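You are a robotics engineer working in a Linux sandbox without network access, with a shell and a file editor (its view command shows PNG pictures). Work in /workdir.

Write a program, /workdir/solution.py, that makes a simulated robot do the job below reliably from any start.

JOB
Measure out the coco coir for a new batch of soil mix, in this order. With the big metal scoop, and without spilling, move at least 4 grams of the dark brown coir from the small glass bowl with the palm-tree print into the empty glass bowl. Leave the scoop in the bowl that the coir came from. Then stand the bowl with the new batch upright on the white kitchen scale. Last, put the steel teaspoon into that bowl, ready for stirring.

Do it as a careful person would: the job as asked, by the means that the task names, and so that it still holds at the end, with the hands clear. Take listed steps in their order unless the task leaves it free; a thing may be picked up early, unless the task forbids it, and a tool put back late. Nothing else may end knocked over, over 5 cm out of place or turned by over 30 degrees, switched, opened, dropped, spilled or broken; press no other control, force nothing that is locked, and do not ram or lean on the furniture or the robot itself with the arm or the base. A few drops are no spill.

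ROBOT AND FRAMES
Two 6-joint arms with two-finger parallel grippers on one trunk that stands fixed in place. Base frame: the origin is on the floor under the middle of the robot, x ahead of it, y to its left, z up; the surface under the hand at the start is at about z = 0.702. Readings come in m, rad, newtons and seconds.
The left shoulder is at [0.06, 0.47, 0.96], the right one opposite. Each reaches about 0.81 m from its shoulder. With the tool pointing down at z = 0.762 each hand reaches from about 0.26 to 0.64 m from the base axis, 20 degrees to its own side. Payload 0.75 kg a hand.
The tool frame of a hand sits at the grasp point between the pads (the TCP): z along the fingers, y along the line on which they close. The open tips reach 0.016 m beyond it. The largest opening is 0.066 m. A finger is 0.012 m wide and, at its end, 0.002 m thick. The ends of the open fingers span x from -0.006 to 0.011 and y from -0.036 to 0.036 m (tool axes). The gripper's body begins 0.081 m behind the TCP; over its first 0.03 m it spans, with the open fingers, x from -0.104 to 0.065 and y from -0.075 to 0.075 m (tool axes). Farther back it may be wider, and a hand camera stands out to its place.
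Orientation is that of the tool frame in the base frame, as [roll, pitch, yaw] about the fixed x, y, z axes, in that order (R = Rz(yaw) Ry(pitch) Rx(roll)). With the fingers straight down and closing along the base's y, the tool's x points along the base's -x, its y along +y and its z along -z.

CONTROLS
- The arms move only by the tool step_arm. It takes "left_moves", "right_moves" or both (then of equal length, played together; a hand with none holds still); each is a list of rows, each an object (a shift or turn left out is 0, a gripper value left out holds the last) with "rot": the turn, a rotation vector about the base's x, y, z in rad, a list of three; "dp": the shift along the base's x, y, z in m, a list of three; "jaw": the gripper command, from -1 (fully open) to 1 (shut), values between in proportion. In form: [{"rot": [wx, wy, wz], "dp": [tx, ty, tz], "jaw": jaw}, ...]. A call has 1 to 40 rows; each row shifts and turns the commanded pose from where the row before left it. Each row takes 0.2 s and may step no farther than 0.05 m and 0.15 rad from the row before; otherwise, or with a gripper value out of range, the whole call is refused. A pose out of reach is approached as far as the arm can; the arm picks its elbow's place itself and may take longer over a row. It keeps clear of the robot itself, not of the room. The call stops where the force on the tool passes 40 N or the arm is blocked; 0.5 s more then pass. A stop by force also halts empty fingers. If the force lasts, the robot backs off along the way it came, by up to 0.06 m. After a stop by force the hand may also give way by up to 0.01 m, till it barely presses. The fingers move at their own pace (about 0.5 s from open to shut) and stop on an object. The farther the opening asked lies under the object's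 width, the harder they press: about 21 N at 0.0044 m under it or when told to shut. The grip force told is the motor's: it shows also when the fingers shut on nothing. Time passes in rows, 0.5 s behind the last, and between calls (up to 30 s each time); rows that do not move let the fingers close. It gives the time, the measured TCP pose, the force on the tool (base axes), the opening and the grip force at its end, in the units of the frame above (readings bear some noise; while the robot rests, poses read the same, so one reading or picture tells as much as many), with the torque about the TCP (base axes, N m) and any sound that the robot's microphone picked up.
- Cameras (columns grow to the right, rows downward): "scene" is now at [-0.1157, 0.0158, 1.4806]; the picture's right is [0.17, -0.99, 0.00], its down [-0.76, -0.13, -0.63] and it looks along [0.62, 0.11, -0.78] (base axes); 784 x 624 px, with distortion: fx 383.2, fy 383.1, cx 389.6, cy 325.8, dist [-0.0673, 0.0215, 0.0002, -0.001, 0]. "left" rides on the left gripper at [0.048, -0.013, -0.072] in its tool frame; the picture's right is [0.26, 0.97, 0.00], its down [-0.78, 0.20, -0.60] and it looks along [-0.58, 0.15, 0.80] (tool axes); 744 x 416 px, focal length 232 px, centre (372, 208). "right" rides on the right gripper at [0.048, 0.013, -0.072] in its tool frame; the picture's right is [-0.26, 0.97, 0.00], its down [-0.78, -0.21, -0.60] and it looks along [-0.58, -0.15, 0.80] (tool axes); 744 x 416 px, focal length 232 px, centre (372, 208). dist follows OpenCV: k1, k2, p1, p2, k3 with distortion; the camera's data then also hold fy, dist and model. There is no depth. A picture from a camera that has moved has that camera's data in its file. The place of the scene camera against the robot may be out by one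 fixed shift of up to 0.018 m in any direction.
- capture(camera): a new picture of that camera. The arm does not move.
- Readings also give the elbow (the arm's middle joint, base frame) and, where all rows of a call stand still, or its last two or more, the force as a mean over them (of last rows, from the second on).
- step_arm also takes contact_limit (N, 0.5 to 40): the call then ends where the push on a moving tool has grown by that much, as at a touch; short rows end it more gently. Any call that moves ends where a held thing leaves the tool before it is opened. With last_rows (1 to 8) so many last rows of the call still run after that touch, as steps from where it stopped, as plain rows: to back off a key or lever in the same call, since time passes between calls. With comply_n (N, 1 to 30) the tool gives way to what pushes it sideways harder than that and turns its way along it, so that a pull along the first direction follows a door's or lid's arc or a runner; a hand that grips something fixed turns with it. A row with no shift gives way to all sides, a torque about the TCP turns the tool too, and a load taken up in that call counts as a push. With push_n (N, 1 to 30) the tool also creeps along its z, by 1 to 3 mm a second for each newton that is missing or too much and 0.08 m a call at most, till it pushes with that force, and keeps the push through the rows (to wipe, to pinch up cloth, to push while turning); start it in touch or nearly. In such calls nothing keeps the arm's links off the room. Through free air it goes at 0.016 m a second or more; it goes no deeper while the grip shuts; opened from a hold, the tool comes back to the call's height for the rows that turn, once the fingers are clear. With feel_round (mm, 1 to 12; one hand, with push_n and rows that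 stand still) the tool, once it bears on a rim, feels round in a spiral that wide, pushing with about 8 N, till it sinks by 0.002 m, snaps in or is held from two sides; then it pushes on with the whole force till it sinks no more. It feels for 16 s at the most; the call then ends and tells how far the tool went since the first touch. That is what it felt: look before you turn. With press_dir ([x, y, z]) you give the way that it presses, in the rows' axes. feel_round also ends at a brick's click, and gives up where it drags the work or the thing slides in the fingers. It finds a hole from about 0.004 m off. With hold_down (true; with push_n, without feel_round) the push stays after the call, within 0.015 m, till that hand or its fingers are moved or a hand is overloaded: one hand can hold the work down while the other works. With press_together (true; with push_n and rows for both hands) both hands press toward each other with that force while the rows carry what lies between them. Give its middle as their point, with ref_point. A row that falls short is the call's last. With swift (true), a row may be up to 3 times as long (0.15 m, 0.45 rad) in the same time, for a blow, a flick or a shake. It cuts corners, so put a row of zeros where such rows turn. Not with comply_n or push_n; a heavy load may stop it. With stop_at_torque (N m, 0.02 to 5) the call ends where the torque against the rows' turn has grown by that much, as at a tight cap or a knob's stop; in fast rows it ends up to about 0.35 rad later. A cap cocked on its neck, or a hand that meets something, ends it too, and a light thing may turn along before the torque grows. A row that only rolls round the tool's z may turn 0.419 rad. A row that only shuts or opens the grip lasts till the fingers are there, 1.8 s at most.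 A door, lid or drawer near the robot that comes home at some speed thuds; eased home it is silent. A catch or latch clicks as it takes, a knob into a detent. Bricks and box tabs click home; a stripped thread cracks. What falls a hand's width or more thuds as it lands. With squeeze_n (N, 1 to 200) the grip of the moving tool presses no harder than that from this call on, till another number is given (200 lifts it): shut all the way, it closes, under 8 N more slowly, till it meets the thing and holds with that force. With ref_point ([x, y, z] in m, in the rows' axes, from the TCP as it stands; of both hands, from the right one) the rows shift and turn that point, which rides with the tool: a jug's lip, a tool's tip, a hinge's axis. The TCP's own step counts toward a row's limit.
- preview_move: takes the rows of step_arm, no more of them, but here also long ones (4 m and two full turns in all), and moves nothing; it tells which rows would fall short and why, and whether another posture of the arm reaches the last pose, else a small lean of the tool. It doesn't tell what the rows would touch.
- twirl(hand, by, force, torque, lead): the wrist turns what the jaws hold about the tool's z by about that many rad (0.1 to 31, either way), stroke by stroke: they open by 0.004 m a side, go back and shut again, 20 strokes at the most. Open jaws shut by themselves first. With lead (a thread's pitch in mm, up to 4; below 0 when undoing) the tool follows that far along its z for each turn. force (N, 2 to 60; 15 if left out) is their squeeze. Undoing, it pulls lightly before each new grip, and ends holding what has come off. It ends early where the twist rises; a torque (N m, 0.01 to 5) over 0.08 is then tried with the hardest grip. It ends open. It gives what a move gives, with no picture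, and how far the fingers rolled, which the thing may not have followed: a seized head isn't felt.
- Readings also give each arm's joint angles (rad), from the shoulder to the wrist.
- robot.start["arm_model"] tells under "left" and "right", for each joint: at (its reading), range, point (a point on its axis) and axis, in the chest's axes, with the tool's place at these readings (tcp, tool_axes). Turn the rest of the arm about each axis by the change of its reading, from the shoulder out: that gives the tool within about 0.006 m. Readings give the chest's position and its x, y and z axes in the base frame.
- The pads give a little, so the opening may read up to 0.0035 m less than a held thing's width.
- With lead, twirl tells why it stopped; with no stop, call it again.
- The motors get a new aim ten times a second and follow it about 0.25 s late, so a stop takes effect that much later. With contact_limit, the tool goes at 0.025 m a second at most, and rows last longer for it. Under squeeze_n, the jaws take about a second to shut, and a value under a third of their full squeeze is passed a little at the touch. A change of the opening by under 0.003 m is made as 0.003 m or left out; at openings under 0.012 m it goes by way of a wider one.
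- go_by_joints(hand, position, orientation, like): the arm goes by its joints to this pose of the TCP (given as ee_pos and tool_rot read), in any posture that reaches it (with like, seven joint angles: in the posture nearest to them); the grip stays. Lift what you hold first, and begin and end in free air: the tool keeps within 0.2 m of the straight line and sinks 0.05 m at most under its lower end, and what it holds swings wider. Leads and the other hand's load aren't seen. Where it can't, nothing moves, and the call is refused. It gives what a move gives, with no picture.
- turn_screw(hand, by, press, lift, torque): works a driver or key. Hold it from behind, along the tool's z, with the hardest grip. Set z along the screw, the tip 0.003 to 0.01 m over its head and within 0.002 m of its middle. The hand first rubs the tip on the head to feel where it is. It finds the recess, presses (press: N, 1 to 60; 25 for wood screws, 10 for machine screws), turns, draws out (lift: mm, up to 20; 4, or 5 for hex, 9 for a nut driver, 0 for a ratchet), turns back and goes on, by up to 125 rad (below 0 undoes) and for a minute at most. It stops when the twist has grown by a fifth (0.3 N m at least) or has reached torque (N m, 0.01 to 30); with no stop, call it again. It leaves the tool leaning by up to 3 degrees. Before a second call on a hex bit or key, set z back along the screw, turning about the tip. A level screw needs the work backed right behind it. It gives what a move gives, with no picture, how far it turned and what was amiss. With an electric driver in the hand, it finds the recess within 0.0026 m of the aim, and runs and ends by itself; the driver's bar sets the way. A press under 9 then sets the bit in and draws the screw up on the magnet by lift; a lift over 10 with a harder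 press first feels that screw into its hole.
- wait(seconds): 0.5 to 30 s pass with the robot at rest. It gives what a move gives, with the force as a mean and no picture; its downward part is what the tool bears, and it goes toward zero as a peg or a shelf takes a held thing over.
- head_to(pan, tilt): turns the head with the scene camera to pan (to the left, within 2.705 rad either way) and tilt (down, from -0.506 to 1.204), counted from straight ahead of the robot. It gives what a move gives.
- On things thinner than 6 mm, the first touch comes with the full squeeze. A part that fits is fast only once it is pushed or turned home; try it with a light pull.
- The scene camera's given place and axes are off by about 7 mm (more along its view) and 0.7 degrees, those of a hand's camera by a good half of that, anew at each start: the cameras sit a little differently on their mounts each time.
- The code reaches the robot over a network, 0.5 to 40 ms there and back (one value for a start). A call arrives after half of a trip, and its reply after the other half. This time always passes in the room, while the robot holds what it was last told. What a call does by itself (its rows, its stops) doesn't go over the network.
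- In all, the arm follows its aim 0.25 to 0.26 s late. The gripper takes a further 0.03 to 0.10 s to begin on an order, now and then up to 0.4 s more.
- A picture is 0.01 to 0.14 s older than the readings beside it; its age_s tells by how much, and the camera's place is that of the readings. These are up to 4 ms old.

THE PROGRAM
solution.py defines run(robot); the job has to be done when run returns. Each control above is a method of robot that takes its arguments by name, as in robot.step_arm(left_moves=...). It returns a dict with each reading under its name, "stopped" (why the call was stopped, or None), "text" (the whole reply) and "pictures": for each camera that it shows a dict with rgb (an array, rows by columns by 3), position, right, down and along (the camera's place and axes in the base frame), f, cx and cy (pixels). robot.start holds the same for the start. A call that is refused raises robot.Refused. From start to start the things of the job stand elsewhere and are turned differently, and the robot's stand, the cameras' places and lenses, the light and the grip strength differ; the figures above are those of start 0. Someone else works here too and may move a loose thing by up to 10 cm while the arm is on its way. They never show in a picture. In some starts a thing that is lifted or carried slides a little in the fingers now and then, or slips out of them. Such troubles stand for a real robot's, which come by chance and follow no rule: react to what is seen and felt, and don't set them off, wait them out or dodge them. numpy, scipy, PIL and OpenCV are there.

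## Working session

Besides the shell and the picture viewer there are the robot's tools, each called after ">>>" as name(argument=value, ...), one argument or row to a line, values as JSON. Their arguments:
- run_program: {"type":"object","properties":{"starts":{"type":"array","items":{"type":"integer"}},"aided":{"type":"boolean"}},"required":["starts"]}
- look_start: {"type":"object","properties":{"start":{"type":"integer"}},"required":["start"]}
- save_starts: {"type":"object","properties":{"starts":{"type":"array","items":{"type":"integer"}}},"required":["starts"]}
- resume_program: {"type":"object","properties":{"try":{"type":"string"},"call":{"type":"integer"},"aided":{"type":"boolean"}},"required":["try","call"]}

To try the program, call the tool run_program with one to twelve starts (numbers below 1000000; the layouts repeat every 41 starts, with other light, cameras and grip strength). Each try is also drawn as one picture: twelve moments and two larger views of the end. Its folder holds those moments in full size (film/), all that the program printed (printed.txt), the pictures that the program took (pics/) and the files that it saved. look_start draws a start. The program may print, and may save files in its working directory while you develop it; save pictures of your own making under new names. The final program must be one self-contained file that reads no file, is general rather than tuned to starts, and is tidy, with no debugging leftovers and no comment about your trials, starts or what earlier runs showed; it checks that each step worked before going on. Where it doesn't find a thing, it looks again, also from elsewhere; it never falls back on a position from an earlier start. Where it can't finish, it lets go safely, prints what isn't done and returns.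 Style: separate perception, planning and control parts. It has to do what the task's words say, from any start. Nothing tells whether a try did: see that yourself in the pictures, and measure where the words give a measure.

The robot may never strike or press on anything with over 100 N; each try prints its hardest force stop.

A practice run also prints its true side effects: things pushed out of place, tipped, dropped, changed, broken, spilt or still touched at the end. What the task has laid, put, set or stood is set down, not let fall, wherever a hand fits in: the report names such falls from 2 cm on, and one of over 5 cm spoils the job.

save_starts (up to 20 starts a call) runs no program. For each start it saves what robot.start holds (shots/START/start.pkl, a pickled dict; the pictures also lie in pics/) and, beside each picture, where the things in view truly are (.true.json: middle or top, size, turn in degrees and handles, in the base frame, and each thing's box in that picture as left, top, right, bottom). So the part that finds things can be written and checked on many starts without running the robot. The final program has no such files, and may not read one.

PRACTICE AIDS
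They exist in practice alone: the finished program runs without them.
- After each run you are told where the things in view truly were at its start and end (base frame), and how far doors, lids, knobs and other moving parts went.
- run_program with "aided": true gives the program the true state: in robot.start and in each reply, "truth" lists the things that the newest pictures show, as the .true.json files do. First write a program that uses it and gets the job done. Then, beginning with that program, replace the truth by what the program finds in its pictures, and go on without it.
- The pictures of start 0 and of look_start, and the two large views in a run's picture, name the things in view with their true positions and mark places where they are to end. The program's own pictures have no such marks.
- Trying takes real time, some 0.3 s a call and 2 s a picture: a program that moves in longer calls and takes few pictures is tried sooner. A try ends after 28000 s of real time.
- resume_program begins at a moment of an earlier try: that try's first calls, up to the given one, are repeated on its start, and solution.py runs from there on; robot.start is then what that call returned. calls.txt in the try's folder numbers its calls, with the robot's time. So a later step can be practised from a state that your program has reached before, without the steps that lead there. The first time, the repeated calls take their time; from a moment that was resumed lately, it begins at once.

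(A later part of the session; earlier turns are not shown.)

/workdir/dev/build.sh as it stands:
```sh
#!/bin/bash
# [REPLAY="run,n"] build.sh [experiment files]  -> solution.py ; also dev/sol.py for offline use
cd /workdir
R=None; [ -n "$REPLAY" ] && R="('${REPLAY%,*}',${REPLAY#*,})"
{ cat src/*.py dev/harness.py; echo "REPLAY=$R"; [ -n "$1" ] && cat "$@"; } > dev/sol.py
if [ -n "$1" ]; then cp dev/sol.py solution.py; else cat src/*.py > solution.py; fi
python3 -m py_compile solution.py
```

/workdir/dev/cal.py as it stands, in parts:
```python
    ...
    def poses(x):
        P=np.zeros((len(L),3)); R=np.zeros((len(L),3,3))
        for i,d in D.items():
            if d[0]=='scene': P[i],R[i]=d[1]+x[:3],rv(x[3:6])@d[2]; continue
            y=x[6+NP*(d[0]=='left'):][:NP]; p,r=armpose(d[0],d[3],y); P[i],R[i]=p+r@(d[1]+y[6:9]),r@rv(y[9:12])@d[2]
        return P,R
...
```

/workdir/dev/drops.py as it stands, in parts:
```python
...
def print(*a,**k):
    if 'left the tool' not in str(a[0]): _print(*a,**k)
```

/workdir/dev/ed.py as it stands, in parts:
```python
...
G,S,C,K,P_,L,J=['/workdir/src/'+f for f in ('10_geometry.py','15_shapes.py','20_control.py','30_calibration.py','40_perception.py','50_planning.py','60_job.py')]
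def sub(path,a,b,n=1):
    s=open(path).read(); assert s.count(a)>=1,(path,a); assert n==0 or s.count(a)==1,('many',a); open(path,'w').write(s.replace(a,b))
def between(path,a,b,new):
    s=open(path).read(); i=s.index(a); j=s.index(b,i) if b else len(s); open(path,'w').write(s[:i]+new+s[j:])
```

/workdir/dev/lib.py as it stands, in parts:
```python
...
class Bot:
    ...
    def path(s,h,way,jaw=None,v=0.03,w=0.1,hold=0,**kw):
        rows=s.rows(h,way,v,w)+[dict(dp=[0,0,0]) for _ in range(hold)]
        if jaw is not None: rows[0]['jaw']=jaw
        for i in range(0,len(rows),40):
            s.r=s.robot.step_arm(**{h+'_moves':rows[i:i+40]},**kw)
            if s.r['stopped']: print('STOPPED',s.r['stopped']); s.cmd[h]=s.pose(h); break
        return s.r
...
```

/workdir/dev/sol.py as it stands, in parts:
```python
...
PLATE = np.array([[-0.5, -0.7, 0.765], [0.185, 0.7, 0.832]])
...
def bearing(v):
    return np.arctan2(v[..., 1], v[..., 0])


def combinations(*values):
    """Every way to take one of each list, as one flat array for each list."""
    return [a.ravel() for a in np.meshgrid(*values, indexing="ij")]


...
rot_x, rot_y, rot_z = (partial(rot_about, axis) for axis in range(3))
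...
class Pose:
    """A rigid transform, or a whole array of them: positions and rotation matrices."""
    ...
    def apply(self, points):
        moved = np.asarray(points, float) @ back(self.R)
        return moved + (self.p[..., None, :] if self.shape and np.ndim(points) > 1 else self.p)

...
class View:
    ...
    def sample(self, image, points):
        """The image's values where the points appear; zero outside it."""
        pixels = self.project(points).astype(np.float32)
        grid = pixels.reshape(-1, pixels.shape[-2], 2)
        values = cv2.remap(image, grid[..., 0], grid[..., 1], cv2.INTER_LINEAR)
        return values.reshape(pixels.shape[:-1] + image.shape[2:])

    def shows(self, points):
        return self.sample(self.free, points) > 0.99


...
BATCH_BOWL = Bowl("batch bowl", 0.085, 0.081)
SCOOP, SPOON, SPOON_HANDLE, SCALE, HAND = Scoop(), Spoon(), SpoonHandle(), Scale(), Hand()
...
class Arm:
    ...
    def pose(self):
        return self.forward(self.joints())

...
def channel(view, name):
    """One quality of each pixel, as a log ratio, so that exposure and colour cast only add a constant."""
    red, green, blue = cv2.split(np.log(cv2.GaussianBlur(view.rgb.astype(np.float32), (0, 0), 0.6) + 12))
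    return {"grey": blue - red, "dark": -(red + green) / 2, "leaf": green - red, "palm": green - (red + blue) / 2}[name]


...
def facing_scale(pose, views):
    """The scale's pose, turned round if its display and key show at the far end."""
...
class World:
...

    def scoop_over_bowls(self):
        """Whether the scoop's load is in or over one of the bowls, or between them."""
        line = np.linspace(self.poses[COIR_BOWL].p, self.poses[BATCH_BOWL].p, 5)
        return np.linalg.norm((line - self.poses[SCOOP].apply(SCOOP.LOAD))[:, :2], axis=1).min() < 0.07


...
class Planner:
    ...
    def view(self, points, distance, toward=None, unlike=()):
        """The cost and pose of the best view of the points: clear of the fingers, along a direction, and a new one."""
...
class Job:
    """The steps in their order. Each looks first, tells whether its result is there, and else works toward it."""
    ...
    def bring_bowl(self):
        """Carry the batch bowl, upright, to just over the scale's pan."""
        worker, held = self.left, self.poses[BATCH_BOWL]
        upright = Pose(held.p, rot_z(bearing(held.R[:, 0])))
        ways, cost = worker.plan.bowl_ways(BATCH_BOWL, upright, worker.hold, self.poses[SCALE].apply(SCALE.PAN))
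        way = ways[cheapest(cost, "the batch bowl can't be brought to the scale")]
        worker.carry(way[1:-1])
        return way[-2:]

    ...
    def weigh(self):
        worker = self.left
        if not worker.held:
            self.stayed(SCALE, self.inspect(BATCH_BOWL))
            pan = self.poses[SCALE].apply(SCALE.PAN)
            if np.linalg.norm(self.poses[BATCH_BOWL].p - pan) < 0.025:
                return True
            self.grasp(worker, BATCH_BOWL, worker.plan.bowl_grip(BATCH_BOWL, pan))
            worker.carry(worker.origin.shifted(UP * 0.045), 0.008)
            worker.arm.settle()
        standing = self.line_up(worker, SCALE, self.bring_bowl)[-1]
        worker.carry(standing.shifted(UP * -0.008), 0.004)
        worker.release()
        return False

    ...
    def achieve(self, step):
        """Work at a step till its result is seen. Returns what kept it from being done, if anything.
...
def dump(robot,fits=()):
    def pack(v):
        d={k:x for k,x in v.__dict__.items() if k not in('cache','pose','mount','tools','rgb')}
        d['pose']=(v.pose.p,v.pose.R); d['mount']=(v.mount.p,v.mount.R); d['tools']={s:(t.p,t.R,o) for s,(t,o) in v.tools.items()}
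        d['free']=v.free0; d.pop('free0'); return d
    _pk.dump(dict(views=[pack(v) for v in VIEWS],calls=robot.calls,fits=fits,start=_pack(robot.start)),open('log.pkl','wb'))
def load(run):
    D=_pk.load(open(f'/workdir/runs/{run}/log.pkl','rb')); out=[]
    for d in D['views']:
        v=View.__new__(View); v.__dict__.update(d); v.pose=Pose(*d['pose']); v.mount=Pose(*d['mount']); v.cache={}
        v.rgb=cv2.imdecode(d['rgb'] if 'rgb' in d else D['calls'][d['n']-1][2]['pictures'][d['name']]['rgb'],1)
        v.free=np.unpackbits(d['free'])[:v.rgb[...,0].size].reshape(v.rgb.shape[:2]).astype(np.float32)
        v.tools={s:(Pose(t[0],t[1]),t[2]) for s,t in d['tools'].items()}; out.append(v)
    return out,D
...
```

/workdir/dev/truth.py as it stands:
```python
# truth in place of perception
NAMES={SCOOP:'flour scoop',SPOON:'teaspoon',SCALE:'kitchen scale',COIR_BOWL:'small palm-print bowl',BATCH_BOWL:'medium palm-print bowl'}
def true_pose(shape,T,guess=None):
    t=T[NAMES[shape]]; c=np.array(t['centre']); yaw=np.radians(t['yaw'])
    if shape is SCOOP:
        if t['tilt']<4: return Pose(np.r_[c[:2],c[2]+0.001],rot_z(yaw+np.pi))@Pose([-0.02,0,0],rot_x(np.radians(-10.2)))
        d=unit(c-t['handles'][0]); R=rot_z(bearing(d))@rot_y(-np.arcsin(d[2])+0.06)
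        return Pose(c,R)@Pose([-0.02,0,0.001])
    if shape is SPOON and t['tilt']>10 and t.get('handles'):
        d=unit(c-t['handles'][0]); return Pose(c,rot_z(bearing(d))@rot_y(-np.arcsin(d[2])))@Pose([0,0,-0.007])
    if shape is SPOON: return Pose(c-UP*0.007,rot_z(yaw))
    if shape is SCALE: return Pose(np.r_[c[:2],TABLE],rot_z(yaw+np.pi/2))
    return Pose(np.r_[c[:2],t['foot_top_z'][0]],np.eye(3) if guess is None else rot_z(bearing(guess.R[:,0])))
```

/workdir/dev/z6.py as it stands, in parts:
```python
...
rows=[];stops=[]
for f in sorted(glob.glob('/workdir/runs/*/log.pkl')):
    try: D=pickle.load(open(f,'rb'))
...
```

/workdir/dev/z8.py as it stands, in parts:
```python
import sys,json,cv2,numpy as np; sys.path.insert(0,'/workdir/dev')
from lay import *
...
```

View /workdir/view/a.png

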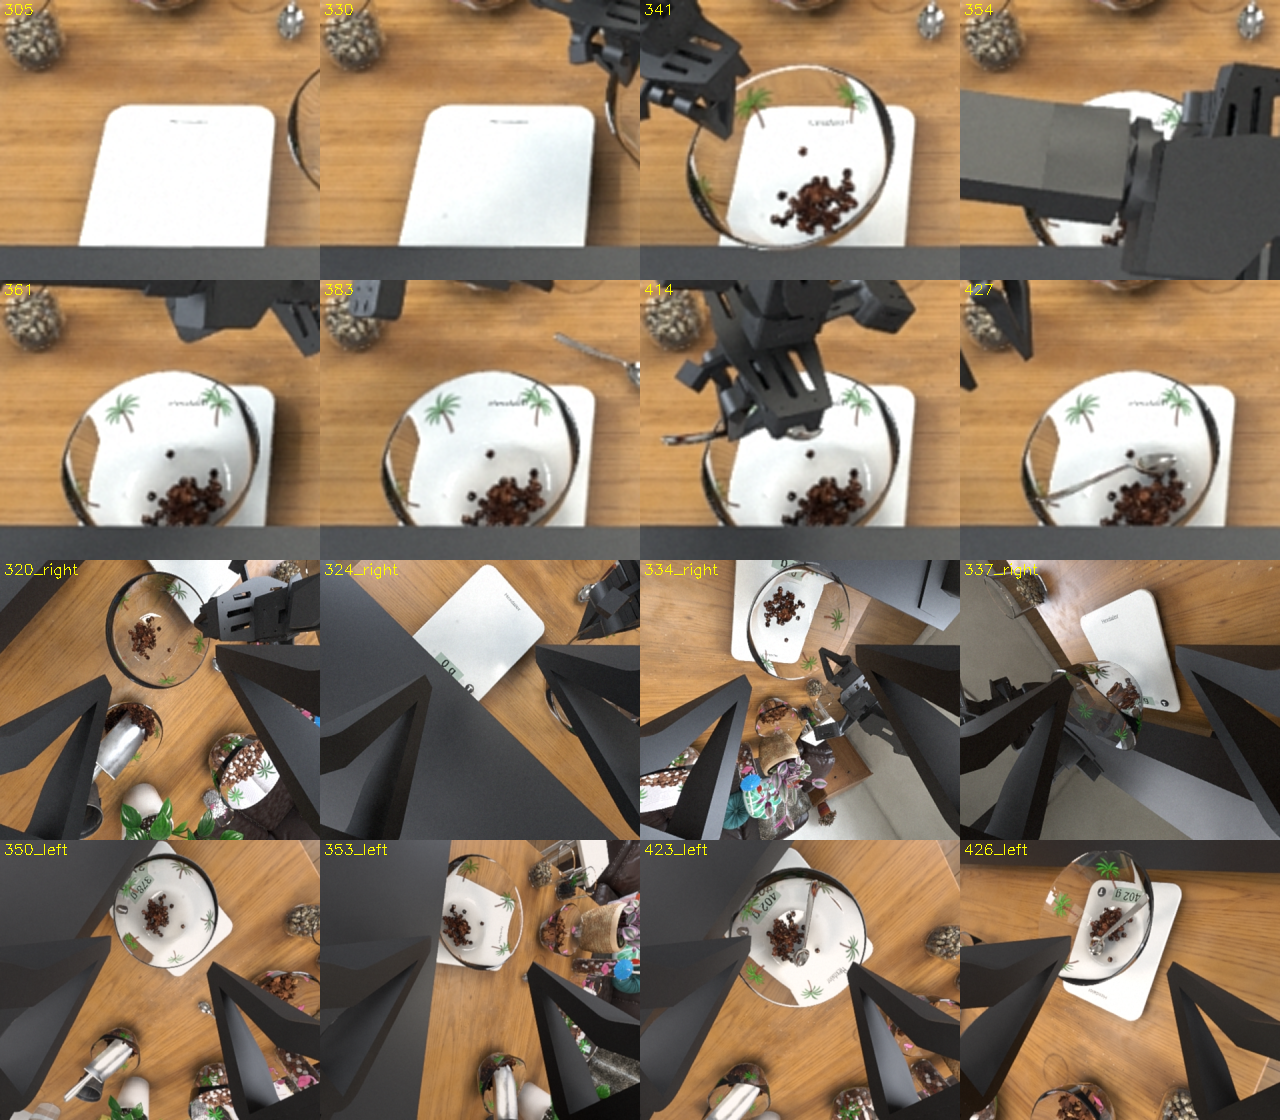

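```bash
cd /workdir && sed -n 1,362p src/40_perception.py
```

```text
# =============================================================================
# Perception: finding things by their outlines
# =============================================================================

WORK_AREA = np.array([0.12, 0.8, -0.62, 0.56])
COIR_GRAMS_PER_M2 = 2200
CELL, LEVEL, DIRECTIONS = 0.002, 0.008, 16
SOFT_EDGE = {"grey": 0.05, "dark": 0.06}


@lru_cache(maxsize=18)
def channel(view, name):
    """One quality of each pixel, as a log ratio, so that exposure and colour cast only add a constant."""
    red, green, blue = cv2.split(np.log(cv2.GaussianBlur(view.rgb.astype(np.float32), (0, 0), 0.6) + 12))
    return {"grey": blue - red, "dark": -(red + green) / 2, "leaf": green - red, "palm": green - (red + blue) / 2}[name]


def slopes(image):
    return np.dstack([cv2.Sobel(image, cv2.CV_32F, *axis, scale=0.125) for axis in ((1, 0), (0, 1))])


@lru_cache(maxsize=34)
def channel_slopes(view, name):
    """A channel's slopes in the unmasked part of the picture, in thousandths."""
    unmasked = cv2.erode(view.free, np.ones((3, 3))) > 0
    return (1000 * slopes(channel(view, name)) * unmasked[..., None]).astype(np.int16)


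class EdgeStack:
    """How well the views agree on edges in level planes over a part of the table, for each direction."""

    def __init__(self, shape, views, grid):
        self.shape, self.views, self.grid, self.planes = shape, views, grid, {}

    def plane(self, level):
        if level not in self.planes:
            points = self.grid.points(TABLE + level * LEVEL)
            total, count = np.zeros((DIRECTIONS,) + points.shape[:2], np.float32), 0.7
            for view in self.views:
                seen = cv2.erode(view.shows(points).astype(np.float32), np.ones((3, 3)))
                seen *= np.minimum(0.45 / np.linalg.norm(points - view.pose.p, axis=-1), 1).astype(np.float32)
                slope = slopes(cv2.GaussianBlur(view.sample(channel(view, self.shape.CUE), points), (0, 0), 0.7))
                size = np.linalg.norm(slope, axis=-1) + 1e-6
                way, strength = slope / size[..., None], seen * size / (size + SOFT_EDGE[self.shape.CUE])
                for k, (x, y, _) in enumerate(heading(np.arange(DIRECTIONS) * 2 * np.pi / DIRECTIONS).tolist()):
                    match = way[..., 1] * x + way[..., 0] * y
                    match = (match if self.shape.CUE == "dark" else np.maximum(match, 0))**2
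                    total[k] += cv2.dilate(strength * match * match, np.ones((3, 3)))
                count = count + seen
            total -= total.mean(0)
            total *= 120 / count
            self.planes[level] = total.round(out=total).astype(np.int8)
        return self.planes[level]

    def best(self, stance):
        """A map of how well the outline fits, for a thing that stands like this over each cell."""
        points, tangents, inward = outline_from(self.shape, stance, stance.p + UP)
        across = np.cross(UP, tangents)
        across *= np.sign((across * inward).sum(1, keepdims=True))
        direction = np.round(bearing(across) / (2 * np.pi) * DIRECTIONS).astype(int) % DIRECTIONS
        steps = np.round(np.c_[points[:, :2] / CELL, (points[:, 2] - TABLE) / LEVEL]).astype(int)
        rim = int(self.shape.REACH / CELL)
        rows, columns = np.array(self.grid.x.shape) - 2 * rim
        fit = np.zeros((rows, columns), np.int16)
        for (i, j, level), k in zip(steps[::2], direction[::2]):
            fit += self.plane(level)[k, rim + i:rim + i + rows, rim + j:rim + j + columns]
        return cv2.GaussianBlur(fit.astype(np.float32), (3, 3), 0.3), rim


def outline_from(shape, pose, eye):
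    points, tangents, inward = shape.outline(pose.inv().apply(eye))
    return pose.apply(points), tangents @ pose.R.T, inward @ pose.R.T


def candidates(shape, views, area, stances, count):
    """The poses within the area at which the thing's outline fits best."""
    margin = shape.REACH * np.array([-1, 1, -1, 1])
    stack = EdgeStack(shape, views, Grid(*(area + margin), CELL))
    best = which = None
    for k in range(stances.shape[0]):
        fit, rim = stack.best(stances[k])
        if best is None:
            best, which = fit, np.zeros(fit.shape, int)
        which[fit > best] = k
        best = np.maximum(best, fit)
    peaks = np.argwhere(best == cv2.dilate(best, np.ones((11, 11))))
    peaks = peaks[np.argsort(-best[tuple(peaks.T)])[:count]]
    return [stances[which[i, j]].shifted([*stack.grid.place([i + rim, j + rim]), 0]) for i, j in peaks]


def edge_matches(shape, pose, view, reach):
    """For the outline's points in view: the points, and what is known of the nearest edge across each.

    That is: how many pixels a shift of the point moves it toward the edge, how many pixels off the edge lies,
    how clear it is, and how many pixels a metre spans there.
    """
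    points, tangents, inward = outline_from(shape, pose, view.pose.p)
    seen = view.shows(points)
    points, tangents, inward = points[seen], tangents[seen], inward[seen]
    if len(points) < 4:
        return None
    pixels = view.project(points)
    gain = np.stack([(view.project(points + 1e-4 * axis) - pixels) / 1e-4 for axis in np.eye(3)], -1)
    normal = unit(turned(gain, tangents)[:, ::-1] * [1, -1] + 1e-9)
    normal *= np.where((normal * turned(gain, inward)).sum(1, keepdims=True) < 0, -1, 1)
    pull = turned(back(gain), normal)
    zoom = np.linalg.norm(pull, axis=1)
    span = np.clip(reach * zoom, 1.5, 40)
    offsets = span[:, None] * np.linspace(-1.2, 1.2, 2 * int(min(3 * span.max(), 40)) + 1)
    line = (pixels[:, None] + offsets[..., None] * normal[:, None]).astype(np.float32)
    clarity = np.zeros(offsets.shape)
    for name, weight in shape.EDGES.items():
        slope = cv2.remap(channel_slopes(view, name), line[..., 0], line[..., 1], cv2.INTER_LINEAR) / 1000
        size, rise = np.linalg.norm(slope, axis=-1) + 1e-6, (slope * normal[:, None]).sum(-1)
        rise = np.maximum(rise, 0) if name == shape.CUE else np.abs(rise)
        crest = rise >= ndimage.maximum_filter1d(rise, 3, axis=1, mode="constant", cval=np.inf)
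        clarity = np.maximum(clarity, weight * crest * (rise / size)**6 * size / (size + SOFT_EDGE[name]))
    rows, best = np.arange(len(points)), (clarity * np.exp(-0.5 * (offsets / span[:, None])**2)).argmax(1)
    return points, pull, offsets[rows, best], clarity[rows, best], zoom


def refine(shape, start, views, spread, pivot=None, reach=0.008):
    """Fit the outline to the edges in all views. Returns the pose and the evidence for it.

    The spread tells how far the pose may change: along, across and up, then in roll, pitch and yaw about the pivot.
    Each camera may be a little off its place as well, by its own slack.
    """
    frame = Pose(start.p if pivot is None else pivot, rot_z(bearing(start.R[:, 0])))
    spread = np.r_[spread, np.concatenate([view.slack for view in views])]
    x = np.zeros(len(spread))
    for reach in np.r_[np.geomspace(reach, 0.002, 6), 0.002, 0.0015]:
        pose = frame.nudged(x[:6]) @ frame.inv() @ start
        normal, pull_sum, evidence = np.diag(spread**-2.0), -x / spread**2, []
        for k, view in enumerate(views):
            own = slice(6 + 3 * k, 9 + 3 * k)
            matches = edge_matches(shape, pose.shifted(x[own]), view, reach)
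            if matches is None:
                continue
            points, pull, offset, clarity, zoom = matches
            noise = 0.6 + 0.0006 * zoom
            weight = 0.25 * clarity / noise**2 / (1 + (offset / np.maximum(0.5 * reach * zoom, noise))**2)
            slope = np.zeros((len(points), len(x)))
            slope[:, :6] = np.c_[pull @ frame.R, np.cross(points - frame.p, pull) @ frame.R]
            slope[:, own] = pull
            normal += (slope.T * weight) @ slope
            pull_sum += slope.T @ (weight * offset)
            evidence.append(clarity * np.exp(-0.5 * (offset / noise)**2))
        x += np.linalg.solve(normal, pull_sum)
    return frame.nudged(x[:6]) @ frame.inv() @ start, np.concatenate(evidence + [[]])


def resting(shape, height, yaws, pitches=(0,), rolls=(0,)):
    """Poses over the origin, turned by these angles (degrees), with the lowest point at that height over the table."""
    yaw, pitch, roll = (np.radians(angle) for angle in combinations(yaws, pitches, rolls))
    poses = Pose(R=rot_z(yaw) @ rot_y(pitch) @ rot_x(roll))
    return poses.shifted((TABLE + height - poses.apply(shape.hull)[..., 2].min(-1))[:, None] * UP)


def either_way_up(poses):
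    """The teaspoon's poses, and the same with it turned over."""
    return Pose.chain(poses, poses @ OVERTURNED)


def face_up(pose):
    """A teaspoon that is turned over or rolled is gripped like one that lies right in its place."""
    pose = pose if pose.R[2, 2] > 0 else pose @ OVERTURNED.inv()
    return pose @ Pose(SPOON.MIDDLE, rot_x(-np.arctan2(*pose.R[2, 1:]))) @ Pose(-SPOON.MIDDLE)


OVERTURNED = resting(SPOON, -TABLE, [0], [4], [180])[0]
# How each thing may lie on the table, and how far a fit may move and turn it from there.
ON_TABLE = {SCOOP: resting(SCOOP, 0, range(0, 360, 4), rolls=(-25, 0, 25)),
            SPOON: either_way_up(resting(SPOON, 0, range(0, 360, 3))),
            SCALE: resting(SCALE, 0, range(0, 180, 2)), COIR_BOWL: resting(COIR_BOWL, 0, [0]),
            BATCH_BOWL: resting(BATCH_BOWL, 0, [0])}
UPRIGHT = [0.02, 0.02, 0.0005, 0.002, 0.002, 1e-6]
SPREAD = {SCOOP: [0.02, 0.02, 0.001, 0.4, 0.02, 0.2], SPOON: [0.02, 0.02, 0.0005, 0.02, 0.005, 0.2],
          SCALE: [0.02, 0.02, 0.0005, 0.002, 0.002, 0.1], COIR_BOWL: UPRIGHT, BATCH_BOWL: UPRIGHT}
# How a utensil may lean in a bowl: what shows of it, its stances, and how far from the bowl's middle.
LEANING = {SCOOP: (SCOOP, resting(SCOOP, 0.008, range(0, 360, 6), (26, 34, 42), (-25, 0, 25)), 0.09),
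           SPOON: (SPOON_HANDLE, resting(SPOON, 0.008, range(0, 360, 5), (24, 32, 40)), 0.04)}
LOOSE = [0.015, 0.015, 0.006, 0.4, 0.15, 0.2]
# How the teaspoon may lie beside the scale or with one end on it.
PROPPED = either_way_up(resting(SPOON, 0, range(0, 360, 4), (-7, 0, 9)))
# The share of an outline that chance edges may cover.
CHANCE = {SCOOP: 0.17, SPOON: 0.15, SPOON_HANDLE: 0.2, SCALE: 0.2, COIR_BOWL: 0.1, BATCH_BOWL: 0.1}
# How much more than that has to show: of glass and of things seen through it, and of a utensil in plain view.
FAINT, PLAIN = 0.09, 0.2
# How far a thing has to reach over the scale's edge to rest on it.
OVERLAP = 0.003


def square(middle, half):
    return np.repeat(middle[:2], 2) + half * np.array([-1, 1, -1, 1])


def share_of(points, views, name, level):
    """The share of the points that have more than that level of a quality, over all views that show them."""
    passed = [view.sample(channel(view, name), points)[view.shows(points)] > level for view in views]
    return np.concatenate(passed + [[0]]).mean()


def likeness(shape, pose, views):
    """From 0 to 1, how well the colours suit the thing: palms on the bowls, steel or white for the rest."""
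    if isinstance(shape, Bowl):
        wall = np.concatenate([ring(shape.radius * 0.95, shape.height * level, 60) for level in (0.62, 0.7, 0.78)])
        return min(share_of(pose.apply(wall), views, "palm", 0.22) / 0.05, 1)
    return min(share_of(pose.apply(shape.FACE), views, "grey", -0.45) / 0.6, 1)


def facing_scale(pose, views):
    """The scale's pose, turned round if its display and key show at the far end."""
    marks = np.zeros(2)
    for k, sign in enumerate((-1, 1)):
        end = pose.apply(np.column_stack(combinations(sign * np.linspace(0.075, 0.095, 4), np.linspace(-0.06, 0.06, 25),
                                                      SCALE.PAN[2:])))
        for view in views:
            darkness = view.sample(channel(view, "dark"), end)[view.shows(end)]
            marks[k] += np.abs(darkness - np.median(darkness)).sum() if len(darkness) > 50 else 0
    return pose if marks[0] >= marks[1] else pose @ Pose(R=rot_z(np.pi))


def best_fit(shape, starts, views, spread, trust, pivot=None, least=FAINT, enough=4):
    """The best fit from these starts, or None if too small a share or too few points of the outline show.

    Trust tells how likely a pose is (0 to 1).
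    """
    def fit(start):
        pose, evidence = refine(shape, start, views, spread, pivot)
        worth = (evidence * trust(pose) - CHANCE[shape]).sum()
        return worth, worth / max(len(evidence), 1), pose

    fits = sorted(map(fit, starts), key=lambda result: -result[0])
    if isinstance(shape, (Scoop, Spoon)) and pivot is None:
        fits += [fit(fits[0][2] @ Pose([along, 0, 0])) for along in (-0.024, -0.012, 0.012, 0.024)]
    worth, excess, pose = max(fits, key=lambda result: result[0])
    return pose if worth > enough and excess > least else None


def vacant(shape, pose, poses):
    """Whether a thing's middle lies beside the bowls and the scale, as it must unless it is being weighed."""
    others = {COIR_BOWL, BATCH_BOWL, SCALE} & set(poses) - {shape}
    if shape is SCALE or shape is BATCH_BOWL and pose.p[2] > TABLE + SCALE.PAN[2] / 2:
        others -= {BATCH_BOWL, SCALE}
    return not any(other.covers(poses[other].inv().apply(pose.apply(shape.MIDDLE))) for other in others)


def propped(pose, scale):
    """The teaspoon's pose, pitched and raised to where it comes to rest on the table and the scale."""
    across = unit(np.cross(UP, pose.R[:, 0]))
    poses = Pose(pose.p, rot_exp(np.outer(np.radians(np.arange(-20, 21)), across)) @ pose.R)
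    points = (scale.inv() @ poses).apply(SPOON.hull)
    ground = SCALE.PAN[2] * (SCALE.beside(points) < -OVERLAP)
    poses = poses.shifted(np.outer((ground - points[..., 2]).max(-1), UP))
    return poses[poses.apply(SPOON.BALANCE)[:, 2].argmin()]


def by_scale(poses, views):
    """Where the views show the teaspoon beside the scale or with one end on it, by its part over the wood; or None."""
    scale, views = poses[SCALE], [copy(view) for view in views]
    for view in views:
        for shape in (SCALE, BATCH_BOWL):
            view.hide(poses[shape].apply(1.03 * shape.hull))
    guesses = either_way_up(poses[SPOON])
    starts = candidates(SPOON, views, square(scale.p, SCALE.REACH + 0.04), PROPPED, 6) + [guesses[0], guesses[1]]

    def trust(fit):
        return likeness(SPOON, fit, views) * (SCALE.beside(scale.inv().apply(fit.p)) > -0.015)

    return best_fit(SPOON, [propped(start, scale) for start in starts], views, [0.02, 0.02, 0.002, 0.02, 0.04, 0.2],
                    trust, least=PLAIN, enough=22)


def find(shape, poses, views):
    """Where the views show a thing on the table, apart from the things with known poses; or None."""
    starts = candidates(shape, views, WORK_AREA, ON_TABLE[shape], 8)
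    pose = best_fit(shape, starts, views, SPREAD[shape],
                    lambda fit: likeness(shape, fit, views) * vacant(shape, fit, poses),
                    least=PLAIN if shape is SCOOP else FAINT)
    if pose and shape is SCALE:
        return facing_scale(pose, views)
    return face_up(pose) if pose and shape is SPOON else pose


def holds_tip(bowl, place, shape, pose):
    """Whether a utensil's working end lies down in a bowl, and its middle on the wall."""
    tip, middle = (place.inv() @ pose).apply([shape.TIP, shape.MIDDLE])
    return np.hypot(*tip[:2]) < 0.9 * bowl.radius and tip[2] < 0.6 * bowl.height and middle[2] > 0.35 * bowl.height


def leaning_in(bowl, place, shape, guess, views):
    """Where the views show a utensil that leans in a bowl, or None."""
    look, stances, reach = LEANING[shape]
    starts = candidates(look, views, square(place.p, reach), stances.shifted(UP * (place.p[2] - TABLE)), 6) + [guess]
    return best_fit(look, starts, views, LOOSE, partial(holds_tip, bowl, place, shape))


def near_guess(shape, poses, views):
    """The best fit near a thing's last known pose: in a bowl or on the scale if it was raised, else on the table."""
    guess, stances = poses[shape], ON_TABLE[shape]
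    raised = guess.apply(shape.MIDDLE)[2] > stances[0].apply(shape.MIDDLE)[2] + 0.01
    if raised and shape in LEANING:
        for bowl in (BATCH_BOWL, COIR_BOWL):
            if np.linalg.norm((guess.apply(shape.TIP) - poses[bowl].p)[:2]) < bowl.radius + 0.02:
                pose = leaning_in(bowl, poses[bowl], shape, guess, views)
                if pose:
                    return pose
    starts = candidates(shape, views, square(guess.p, 0.13), stances, 6)
    if not raised:
        starts += [guess, guess @ OVERTURNED] if shape is SPOON else [guess]
    elif shape is BATCH_BOWL:
        starts += candidates(shape, views, square(poses[SCALE].p, 0.08), stances.shifted(UP * SCALE.PAN[2]), 3)
        starts.append(Pose([*guess.p[:2], TABLE + SCALE.PAN[2]]))
    pose = best_fit(shape, starts, views, SPREAD[shape],
                    lambda fit: vacant(shape, fit, poses) * (isinstance(shape, Bowl) or likeness(shape, fit, views)),
                    least=PLAIN if shape in LEANING else FAINT)
    if shape is SPOON and (pose is None or SCALE.beside((poses[SCALE].inv() @ pose).apply(SPOON.hull)).min() < 0):
        return by_scale(poses, views) or pose
    return pose


def locate(shape, poses, views):
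    """Where the views show a thing at rest near its last known pose, or None."""
    pose = near_guess(shape, poses, views)
    if pose is None or shape is SCOOP:
        return pose
    if shape is SPOON:
        return face_up(pose)
    turn = bearing(poses[shape].R[:, 0]) - bearing(pose.R[:, 0])
    return pose @ Pose(R=rot_z(np.pi * np.round(turn / np.pi) if shape is SCALE else turn))


def in_hand(shape, guess, grip, views):
    """The pose of a held thing, which may have turned between the pads, rolled or slid in them; or None."""
    if shape is SCOOP:
        droop, roll = np.radians(combinations([0, -12, 12, 24, 36, 48, 60], [0, -15, 15]))
        droop, spine = droop * np.sign(grip.R[:, 1] @ guess.R[:, 1]), guess.R[:, 0]
    else:
        (droop, roll), spine = np.radians(combinations([0, -8, 8, -18, 18], [0, -6, 6])), grip.R[:, 0]
    turn = rot_exp(np.outer(droop, grip.R[:, 1])) @ rot_exp(np.outer(roll, spine))
    turns = Pose(grip.p, turn) @ guess.shifted(-grip.p)
    for slides in ([[0, 0, 0]], [[x, 0, z] for x in (-0.02, 0, 0.02) for z in (-0.012, 0.012)]):
        starts = [turns[k].shifted(grip.R @ slide) for slide in slides for k in range(turns.shape[0])]
        pose = best_fit(shape, starts, views, [0.006, 0.004, 0.004, 0.15, 0.15, 0.1], lambda fit: 1.0, grip.p)
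        if pose:
            return pose
    return None


def coir_grams(place, view):
    """The least weight of the dark crumbs on the batch bowl's floor, by the area that they cover."""
    grid = Grid(-0.06, 0.06, -0.06, 0.06, 0.0005)
    floor = place.apply(grid.points(0.009))
    seen = view.shows(floor) & (np.hypot(grid.x, grid.y) < 0.06)
    if seen.mean() < 0.6:
        raise Trouble("the batch bowl's floor is hidden")
    green = np.log(view.sample(cv2.GaussianBlur(view.rgb[..., 1].astype(np.float32), (0, 0), 0.8), floor) + 4)
    dark = ndimage.binary_opening(seen & (green < np.percentile(green[seen], 75) - 0.5), np.ones((5, 5)))
    return dark.sum() * grid.cell**2 * COIR_GRAMS_PER_M2
```

```bash
cd /workdir && export OMP_NUM_THREADS=1 OPENBLAS_NUM_THREADS=1 && cat > dev/z9.py <<'EOF'
import sys,glob; sys.path.insert(0,'/workdir/dev')
from sol import *
out={}
for f in sorted(glob.glob('/workdir/runs/*/log.pkl')):
    run=f.split('/')[-2]
    if int(run[:3])<27: continue
    try:
        D=_pk.load(open(f,'rb')) if False else __import__('pickle').load(open(f,'rb'))
        fits=[x for x in D.get('fits',[]) if x[0]=='find' and x[1]=='scale' and x[4] is not None]
        if not fits: continue
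        views,D=load(run)
    except Exception as e: print(run,'err',repr(e)[:60]); continue
    name,sh,args,ids,(p,R)=fits[0]; pose=Pose(p,R); vs=[views[i] for i in ids]
    flipped=R[0,0]<0
    if flipped: pose=pose@Pose(R=rot_z(np.pi))
    rec=[]
    for sign in (-1,1):
        end=pose.apply(np.column_stack(combinations(sign*np.linspace(0.075,0.095,4),np.linspace(-0.06,0.06,25),SCALE.PAN[2:])))
        rec.append([v.sample(channel(v,'dark'),end)[v.shows(end)] for v in vs])
    out[run]=(p,flipped,rec)
    s=[sum(np.abs(d-np.median(d)).sum() for d in r if len(d)>50) for r in rec]; n=[sum(len(d) for d in r if len(d)>50) for r in rec]
    if p[0]<0.3 or flipped or s[0]<2*s[1]: print(run,p.round(2),'FLIPPED' if flipped else '',np.round(s,1),n,np.round(np.array(s)/np.maximum(n,1),3),flush=True)
__import__('pickle').dump(out,open('/workdir/dev/facing.pkl','wb')); print(len(out))
EOF
timeout 560 python3 dev/z9.py | tail -50
```

```text
029_start40 [0.27 0.19 0.7 ]  [54.3  9.3] [245, 748] [0.221 0.012]
034_start90 [0.27 0.19 0.7 ]  [51.7 18. ] [272, 919] [0.19 0.02]
034_start92 [0.27 0.14 0.7 ]  [37.3 12.4] [200, 712] [0.186 0.017]
038_start297 [0.27 0.14 0.7 ]  [32.9 23. ] [200, 790] [0.165 0.029]
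046_start10 [0.27 0.14 0.7 ]  [59.2 22.6] [256, 837] [0.231 0.027]
046_start40 [0.27 0.19 0.7 ]  [53.4  8.5] [246, 752] [0.217 0.011]
048_start418 [0.27 0.19 0.7 ]  [50.9 16.9] [277, 918] [0.184 0.018]
049_start418 [0.27 0.19 0.7 ]  [51.5 17.6] [279, 920] [0.185 0.019]
060_start49 [0.27 0.19 0.7 ]  [46.1 10.8] [279, 917] [0.165 0.012]
100
```

```bash
cd /workdir && cat > dev/surveyonly.py <<'EOF'
def _survey_only(job):
    job.achieve(job.survey); S=job.poses[SCALE]
    print('scale',S.p.round(3),'yaw',round(np.degrees(bearing(S.R[:,0]))),'pan',S.apply(SCALE.PAN).round(3))
Job.work=_survey_only
EOF
dev/build.sh dev/truth.py dev/trace.py dev/surveyonly.py && echo ok
```

```text
ok
```

>>> run_program(
  starts=[532,500,502],
  aided=true,
)

```text
start 532: the program ran to its end; ended at 88 s after 54 calls; force stops 0; side effects: none; picture: runs/066_start532/film.png
truly, at the start (base frame, m): flour scoop middle [0.232, -0.257, 0.723], turned -122.0 degrees; small palm-print bowl middle [0.41, -0.17, 0.738], turned -90.0 degrees; medium palm-print bowl middle [0.32, 0.0, 0.742], turned -90.0 degrees; kitchen scale pan top [0.288, 0.19, 0.72], turned -90.0 degrees; teaspoon middle [0.54, 0.096, 0.709], turned 178.0 degrees; small nursery pot middle [0.445, -0.37, 0.744], turned -90.0 degrees; potted climbing plant middle [0.64, -0.32, 0.815], turned -90.0 degrees; kitchen scale tare button middle [0.184, 0.135, 0.721], slid to -0.0 (shut 0.0, open 0.002); kitchen scale middle [0.27, 0.19, 0.711], turned -90.0 degrees
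truly, at the end (base frame, m): flour scoop middle [0.232, -0.257, 0.723], turned -122.0 degrees; small palm-print bowl middle [0.41, -0.17, 0.738], turned -90.0 degrees; medium palm-print bowl middle [0.32, 0.0, 0.742], turned -90.0 degrees; kitchen scale pan top [0.288, 0.19, 0.72], turned -90.0 degrees; teaspoon middle [0.54, 0.096, 0.709], turned 178.0 degrees; small nursery pot middle [0.445, -0.37, 0.744], turned -90.0 degrees; plain glass tumbler middle [0.465, 0.375, 0.745], turned -20.0 degrees; wooden spoon middle [0.2, -0.65, 0.71], turned -90.0 degrees; measuring jug middle [0.45, -0.8, 0.774], turned -70.0 degrees; palm-print tumbler middle [0.59, 0.385, 0.745], turned 0.0 degrees; potted climbing plant middle [0.64, -0.32, 0.815], turned -90.0 degrees
truly, parts that move: kitchen scale tare button slides from 0 (shut) to 2 (open) mm: -0 at the start, -0 to -0 on the way, -0 at the end
scale [0.272 0.193 0.702] yaw -179 pan [0.254 0.193 0.72 ]

start 500: the program ran to its end; ended at 90 s after 54 calls; force stops 0; side effects: none; picture: runs/066_start500/film.png
truly, at the start (base frame, m): flour scoop middle [0.27, -0.291, 0.723], turned -81.0 degrees; small palm-print bowl middle [0.41, -0.17, 0.738], turned -90.0 degrees; medium palm-print bowl middle [0.32, 0.0, 0.742], turned -90.0 degrees; kitchen scale pan top [0.288, 0.19, 0.72], turned -90.0 degrees; teaspoon middle [0.493, 0.012, 0.709], turned -23.0 degrees; small nursery pot middle [0.445, -0.37, 0.744], turned -90.0 degrees; kitchen scale tare button middle [0.184, 0.135, 0.721], slid to -0.0 (shut 0.0, open 0.002); potted climbing plant middle [0.64, -0.32, 0.815], turned -90.0 degrees; kitchen scale middle [0.27, 0.19, 0.711], turned -90.0 degrees
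truly, at the end (base frame, m): flour scoop middle [0.27, -0.291, 0.723], turned -81.0 degrees; small palm-print bowl middle [0.41, -0.17, 0.738], turned -90.0 degrees; medium palm-print bowl middle [0.32, 0.0, 0.742], turned -90.0 degrees; kitchen scale pan top [0.288, 0.19, 0.72], turned -90.0 degrees; teaspoon middle [0.493, 0.012, 0.709], turned -23.0 degrees; small nursery pot middle [0.445, -0.37, 0.744], turned -90.0 degrees; plain glass tumbler middle [0.465, 0.375, 0.745], turned -20.0 degrees; wooden spoon middle [0.2, -0.65, 0.71], turned -90.0 degrees; measuring jug middle [0.45, -0.8, 0.774], turned -70.0 degrees; palm-print tumbler middle [0.59, 0.385, 0.745], turned 0.0 degrees; potted climbing plant middle [0.64, -0.32, 0.815], turned -90.0 degrees
truly, parts that move: kitchen scale tare button slides from 0 (shut) to 2 (open) mm: -0 at the start, -0 to -0 on the way, -0 at the end
scale [0.272 0.191 0.702] yaw 0 pan [0.29  0.191 0.72 ]

start 502: the program ran to its end; ended at 89 s after 54 calls; force stops 0; side effects: none; picture: runs/066_start502/film.png
truly, at the start (base frame, m): flour scoop middle [0.27, -0.4, 0.723], turned -86.0 degrees; small palm-print bowl middle [0.41, -0.22, 0.738], turned -90.0 degrees; medium palm-print bowl middle [0.32, -0.05, 0.742], turned -90.0 degrees; kitchen scale pan top [0.288, 0.14, 0.72], turned -90.0 degrees; teaspoon middle [0.497, -0.021, 0.709], turned -36.0 degrees; kitchen scale middle [0.27, 0.14, 0.711], turned -90.0 degrees; small flamingo bowl middle [0.56, 0.195, 0.738], turned -35.0 degrees; small nursery pot middle [0.445, -0.42, 0.744], turned -90.0 degrees; plain glass tumbler middle [0.465, 0.325, 0.745], turned -20.0 degrees; potted climbing plant middle [0.64, -0.37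, 0.815], turned -90.0 degrees; paper cocktail parasol middle [0.771, 0.119, 0.83], turned -85.0 degrees
truly, at the end (base frame, m): flour scoop middle [0.27, -0.4, 0.723], turned -86.0 degrees; small palm-print bowl middle [0.41, -0.22, 0.738], turned -90.0 degrees; medium palm-print bowl middle [0.32, -0.05, 0.742], turned -90.0 degrees; kitchen scale pan top [0.288, 0.14, 0.72], turned -90.0 degrees; teaspoon middle [0.497, -0.021, 0.709], turned -36.0 degrees; small nursery pot middle [0.445, -0.42, 0.744], turned -90.0 degrees; plain glass tumbler middle [0.465, 0.325, 0.745], turned -20.0 degrees; potted climbing plant middle [0.64, -0.37, 0.815], turned -90.0 degrees; wooden spoon middle [0.2, -0.7, 0.71], turned -90.0 degrees
truly, parts that move: kitchen scale tare button slides from 0 (shut) to 2 (open) mm: -0 at the start, -0 to -0 on the way, -0 at the end
scale [0.267 0.141 0.702] yaw 0 pan [0.285 0.141 0.72 ]
```

```bash
cd /workdir && export OMP_NUM_THREADS=1 OPENBLAS_NUM_THREADS=1 && cat dev/ed.py && timeout 560 python3 dev/z9.py | tail -5 && python3 - <<'EOF'
import pickle,numpy as np
D=pickle.load(open('/workdir/dev/facing.pkl','rb'))
for run in ('066_start532','038_start297'):
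    for r in D[run][2]: print(run,[(len(d),round(float(np.abs(d-np.median(d)).mean()),3)) for d in r if len(d)>0])
def mark(r): 
    c=[np.abs(d-np.median(d)).mean() for d in r if len(d)>50]
    return np.median(c+[0.08])
m=np.array([[mark(r) for r in v[2]] for v in D.values()]); print('display end',m[:,0].min(),np.median(m[:,0]),'far end',np.median(m[:,1]),m[:,1].max(),'least ratio',(m[:,0]/m[:,1]).min())
EOF
```

```text
import re
G,S,C,K,P_,L,J=['/workdir/src/'+f for f in ('10_geometry.py','15_shapes.py','20_control.py','30_calibration.py','40_perception.py','50_planning.py','60_job.py')]
def sub(path,a,b,n=1):
    s=open(path).read(); assert s.count(a)>=1,(path,a); assert n==0 or s.count(a)==1,('many',a); open(path,'w').write(s.replace(a,b))
def between(path,a,b,new):
    s=open(path).read(); i=s.index(a); j=s.index(b,i) if b else len(s); open(path,'w').write(s[:i]+new+s[j:])
060_start49 [0.27 0.19 0.7 ]  [46.1 10.8] [279, 917] [0.165 0.012]
066_start500 [0.27 0.19 0.7 ]  [47.6 22. ] [272, 928] [0.175 0.024]
066_start502 [0.27 0.14 0.7 ]  [47.4 28.2] [259, 847] [0.183 0.033]
066_start532 [0.27 0.19 0.7 ] FLIPPED [27.4 27.9] [146, 799] [0.188 0.035]
103
066_start532 [(45, 0.141), (13, 0.005), (88, 0.134), (58, 0.269), (4, 0.06), (15, 0.06)]
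066_start532 [(100, 0.002), (72, 0.005), (84, 0.017), (76, 0.26), (32, 0.001), (100, 0.01), (71, 0.037), (96, 0.013), (100, 0.007), (100, 0.006)]
038_start297 [(100, 0.174), (7, 0.005), (100, 0.155), (48, 0.143), (40, 0.236), (1, 0.0)]
038_start297 [(36, 0.006), (100, 0.003), (100, 0.01), (75, 0.021), (99, 0.105), (100, 0.011), (100, 0.032), (15, 0.006), (55, 0.013), (61, 0.064), (100, 0.008)]
display end 0.11866328865289688 0.16214098036289215 far end 0.01618723850697279 0.024731305427849293 least ratio 6.972169084155296
```

```bash
cd /workdir && export OMP_NUM_THREADS=1 OPENBLAS_NUM_THREADS=1 && python3 - <<'EOF'
import sys; sys.path.insert(0,'dev')
from ed import *
between(P_,'def facing_scale','def best_fit','''def facing_scale(pose, views):
    """The scale's pose, turned round if its display and key show at the far end. A hidden end counts as half marked."""
    def contrast(sign):
        end = pose.apply(np.column_stack(combinations(sign * np.linspace(0.075, 0.095, 4), np.linspace(-0.06, 0.06, 25),
                                                      SCALE.PAN[2:])))
        strips = [view.sample(channel(view, "dark"), end)[view.shows(end)] for view in views]
        return np.median([0.08] + [np.abs(strip - np.median(strip)).mean() for strip in strips if len(strip) > 50])

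    return pose if contrast(-1) >= contrast(1) else pose @ Pose(R=rot_z(np.pi))


''')
sub(L,'''    def scoop_over_bowls(self):''','''    def weighing_place(self):
        """Where the batch bowl is to stand: on the scale's pan, with its rim clear of the robot's base plate."""
        pan = self.poses[SCALE].apply(SCALE.PAN)
        return np.r_[max(pan[0], PLATE[1, 0] + BATCH_BOWL.radius + 0.012), pan[1:]]

    def scoop_over_bowls(self):''')
sub(J,'worker.hold, self.poses[SCALE].apply(SCALE.PAN))','worker.hold, self.world.weighing_place())')
sub(J,'pan = self.poses[SCALE].apply(SCALE.PAN)','pan = self.world.weighing_place()')
EOF
diff -r dev/src_0445 src; dev/build.sh && awk 'length>120' solution.py | wc -l && python3 - <<'EOF'
import sys,glob,pickle; sys.path.insert(0,'/workdir/dev')
from sol import *
for run in ('066_start532','066_start500','066_start502','038_start297','060_start49'):
    views,D=load(run); name,sh,args,ids,(p,R)=[x for x in D['fits'] if x[0]=='find' and x[1]=='scale'][0]
    vs=[views[i] for i in ids]
    print(run,[round(np.degrees(bearing(facing_scale(Pose(p,R)@Pose(R=rot_z(a)),vs).R[:,0]))) for a in (0,np.pi)])
EOF
```

```text
diff -r dev/src_0445/40_perception.py src/40_perception.py
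214,216c214,215
<     """The scale's pose, turned round if its display and key show at the far end."""
<     marks = np.zeros(2)
<     for k, sign in enumerate((-1, 1)):
---
>     """The scale's pose, turned round if its display and key show at the far end. A hidden end counts as half marked."""
>     def contrast(sign):
219,222c218,221
<         for view in views:
<             darkness = view.sample(channel(view, "dark"), end)[view.shows(end)]
<             marks[k] += np.abs(darkness - np.median(darkness)).sum() if len(darkness) > 50 else 0
<     return pose if marks[0] >= marks[1] else pose @ Pose(R=rot_z(np.pi))
---
>         strips = [view.sample(channel(view, "dark"), end)[view.shows(end)] for view in views]
>         return np.median([0.08] + [np.abs(strip - np.median(strip)).mean() for strip in strips if len(strip) > 50])
> 
>     return pose if contrast(-1) >= contrast(1) else pose @ Pose(R=rot_z(np.pi))
diff -r dev/src_0445/50_planning.py src/50_planning.py
37a38,42
>     def weighing_place(self):
>         """Where the batch bowl is to stand: on the scale's pan, with its rim clear of the robot's base plate."""
>         pan = self.poses[SCALE].apply(SCALE.PAN)
>         return np.r_[max(pan[0], PLATE[1, 0] + BATCH_BOWL.radius + 0.012), pan[1:]]
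> 
diff -r dev/src_0445/60_job.py src/60_job.py
344c344
<         ways, cost = worker.plan.bowl_ways(BATCH_BOWL, upright, worker.hold, self.poses[SCALE].apply(SCALE.PAN))
---
>         ways, cost = worker.plan.bowl_ways(BATCH_BOWL, upright, worker.hold, self.world.weighing_place())
386c386
<             pan = self.poses[SCALE].apply(SCALE.PAN)
---
>             pan = self.world.weighing_place()
0
066_start532 [1, 1]
066_start500 [0, 0]
066_start502 [0, 0]
038_start297 [0, 0]
060_start49 [0, 0]
```

```bash
cd /workdir && cp -r src dev/src_0700 && cat src/*.py | cmp - solution.py && cp solution.py dev/final_0700.py
```

```text
(no output)
```

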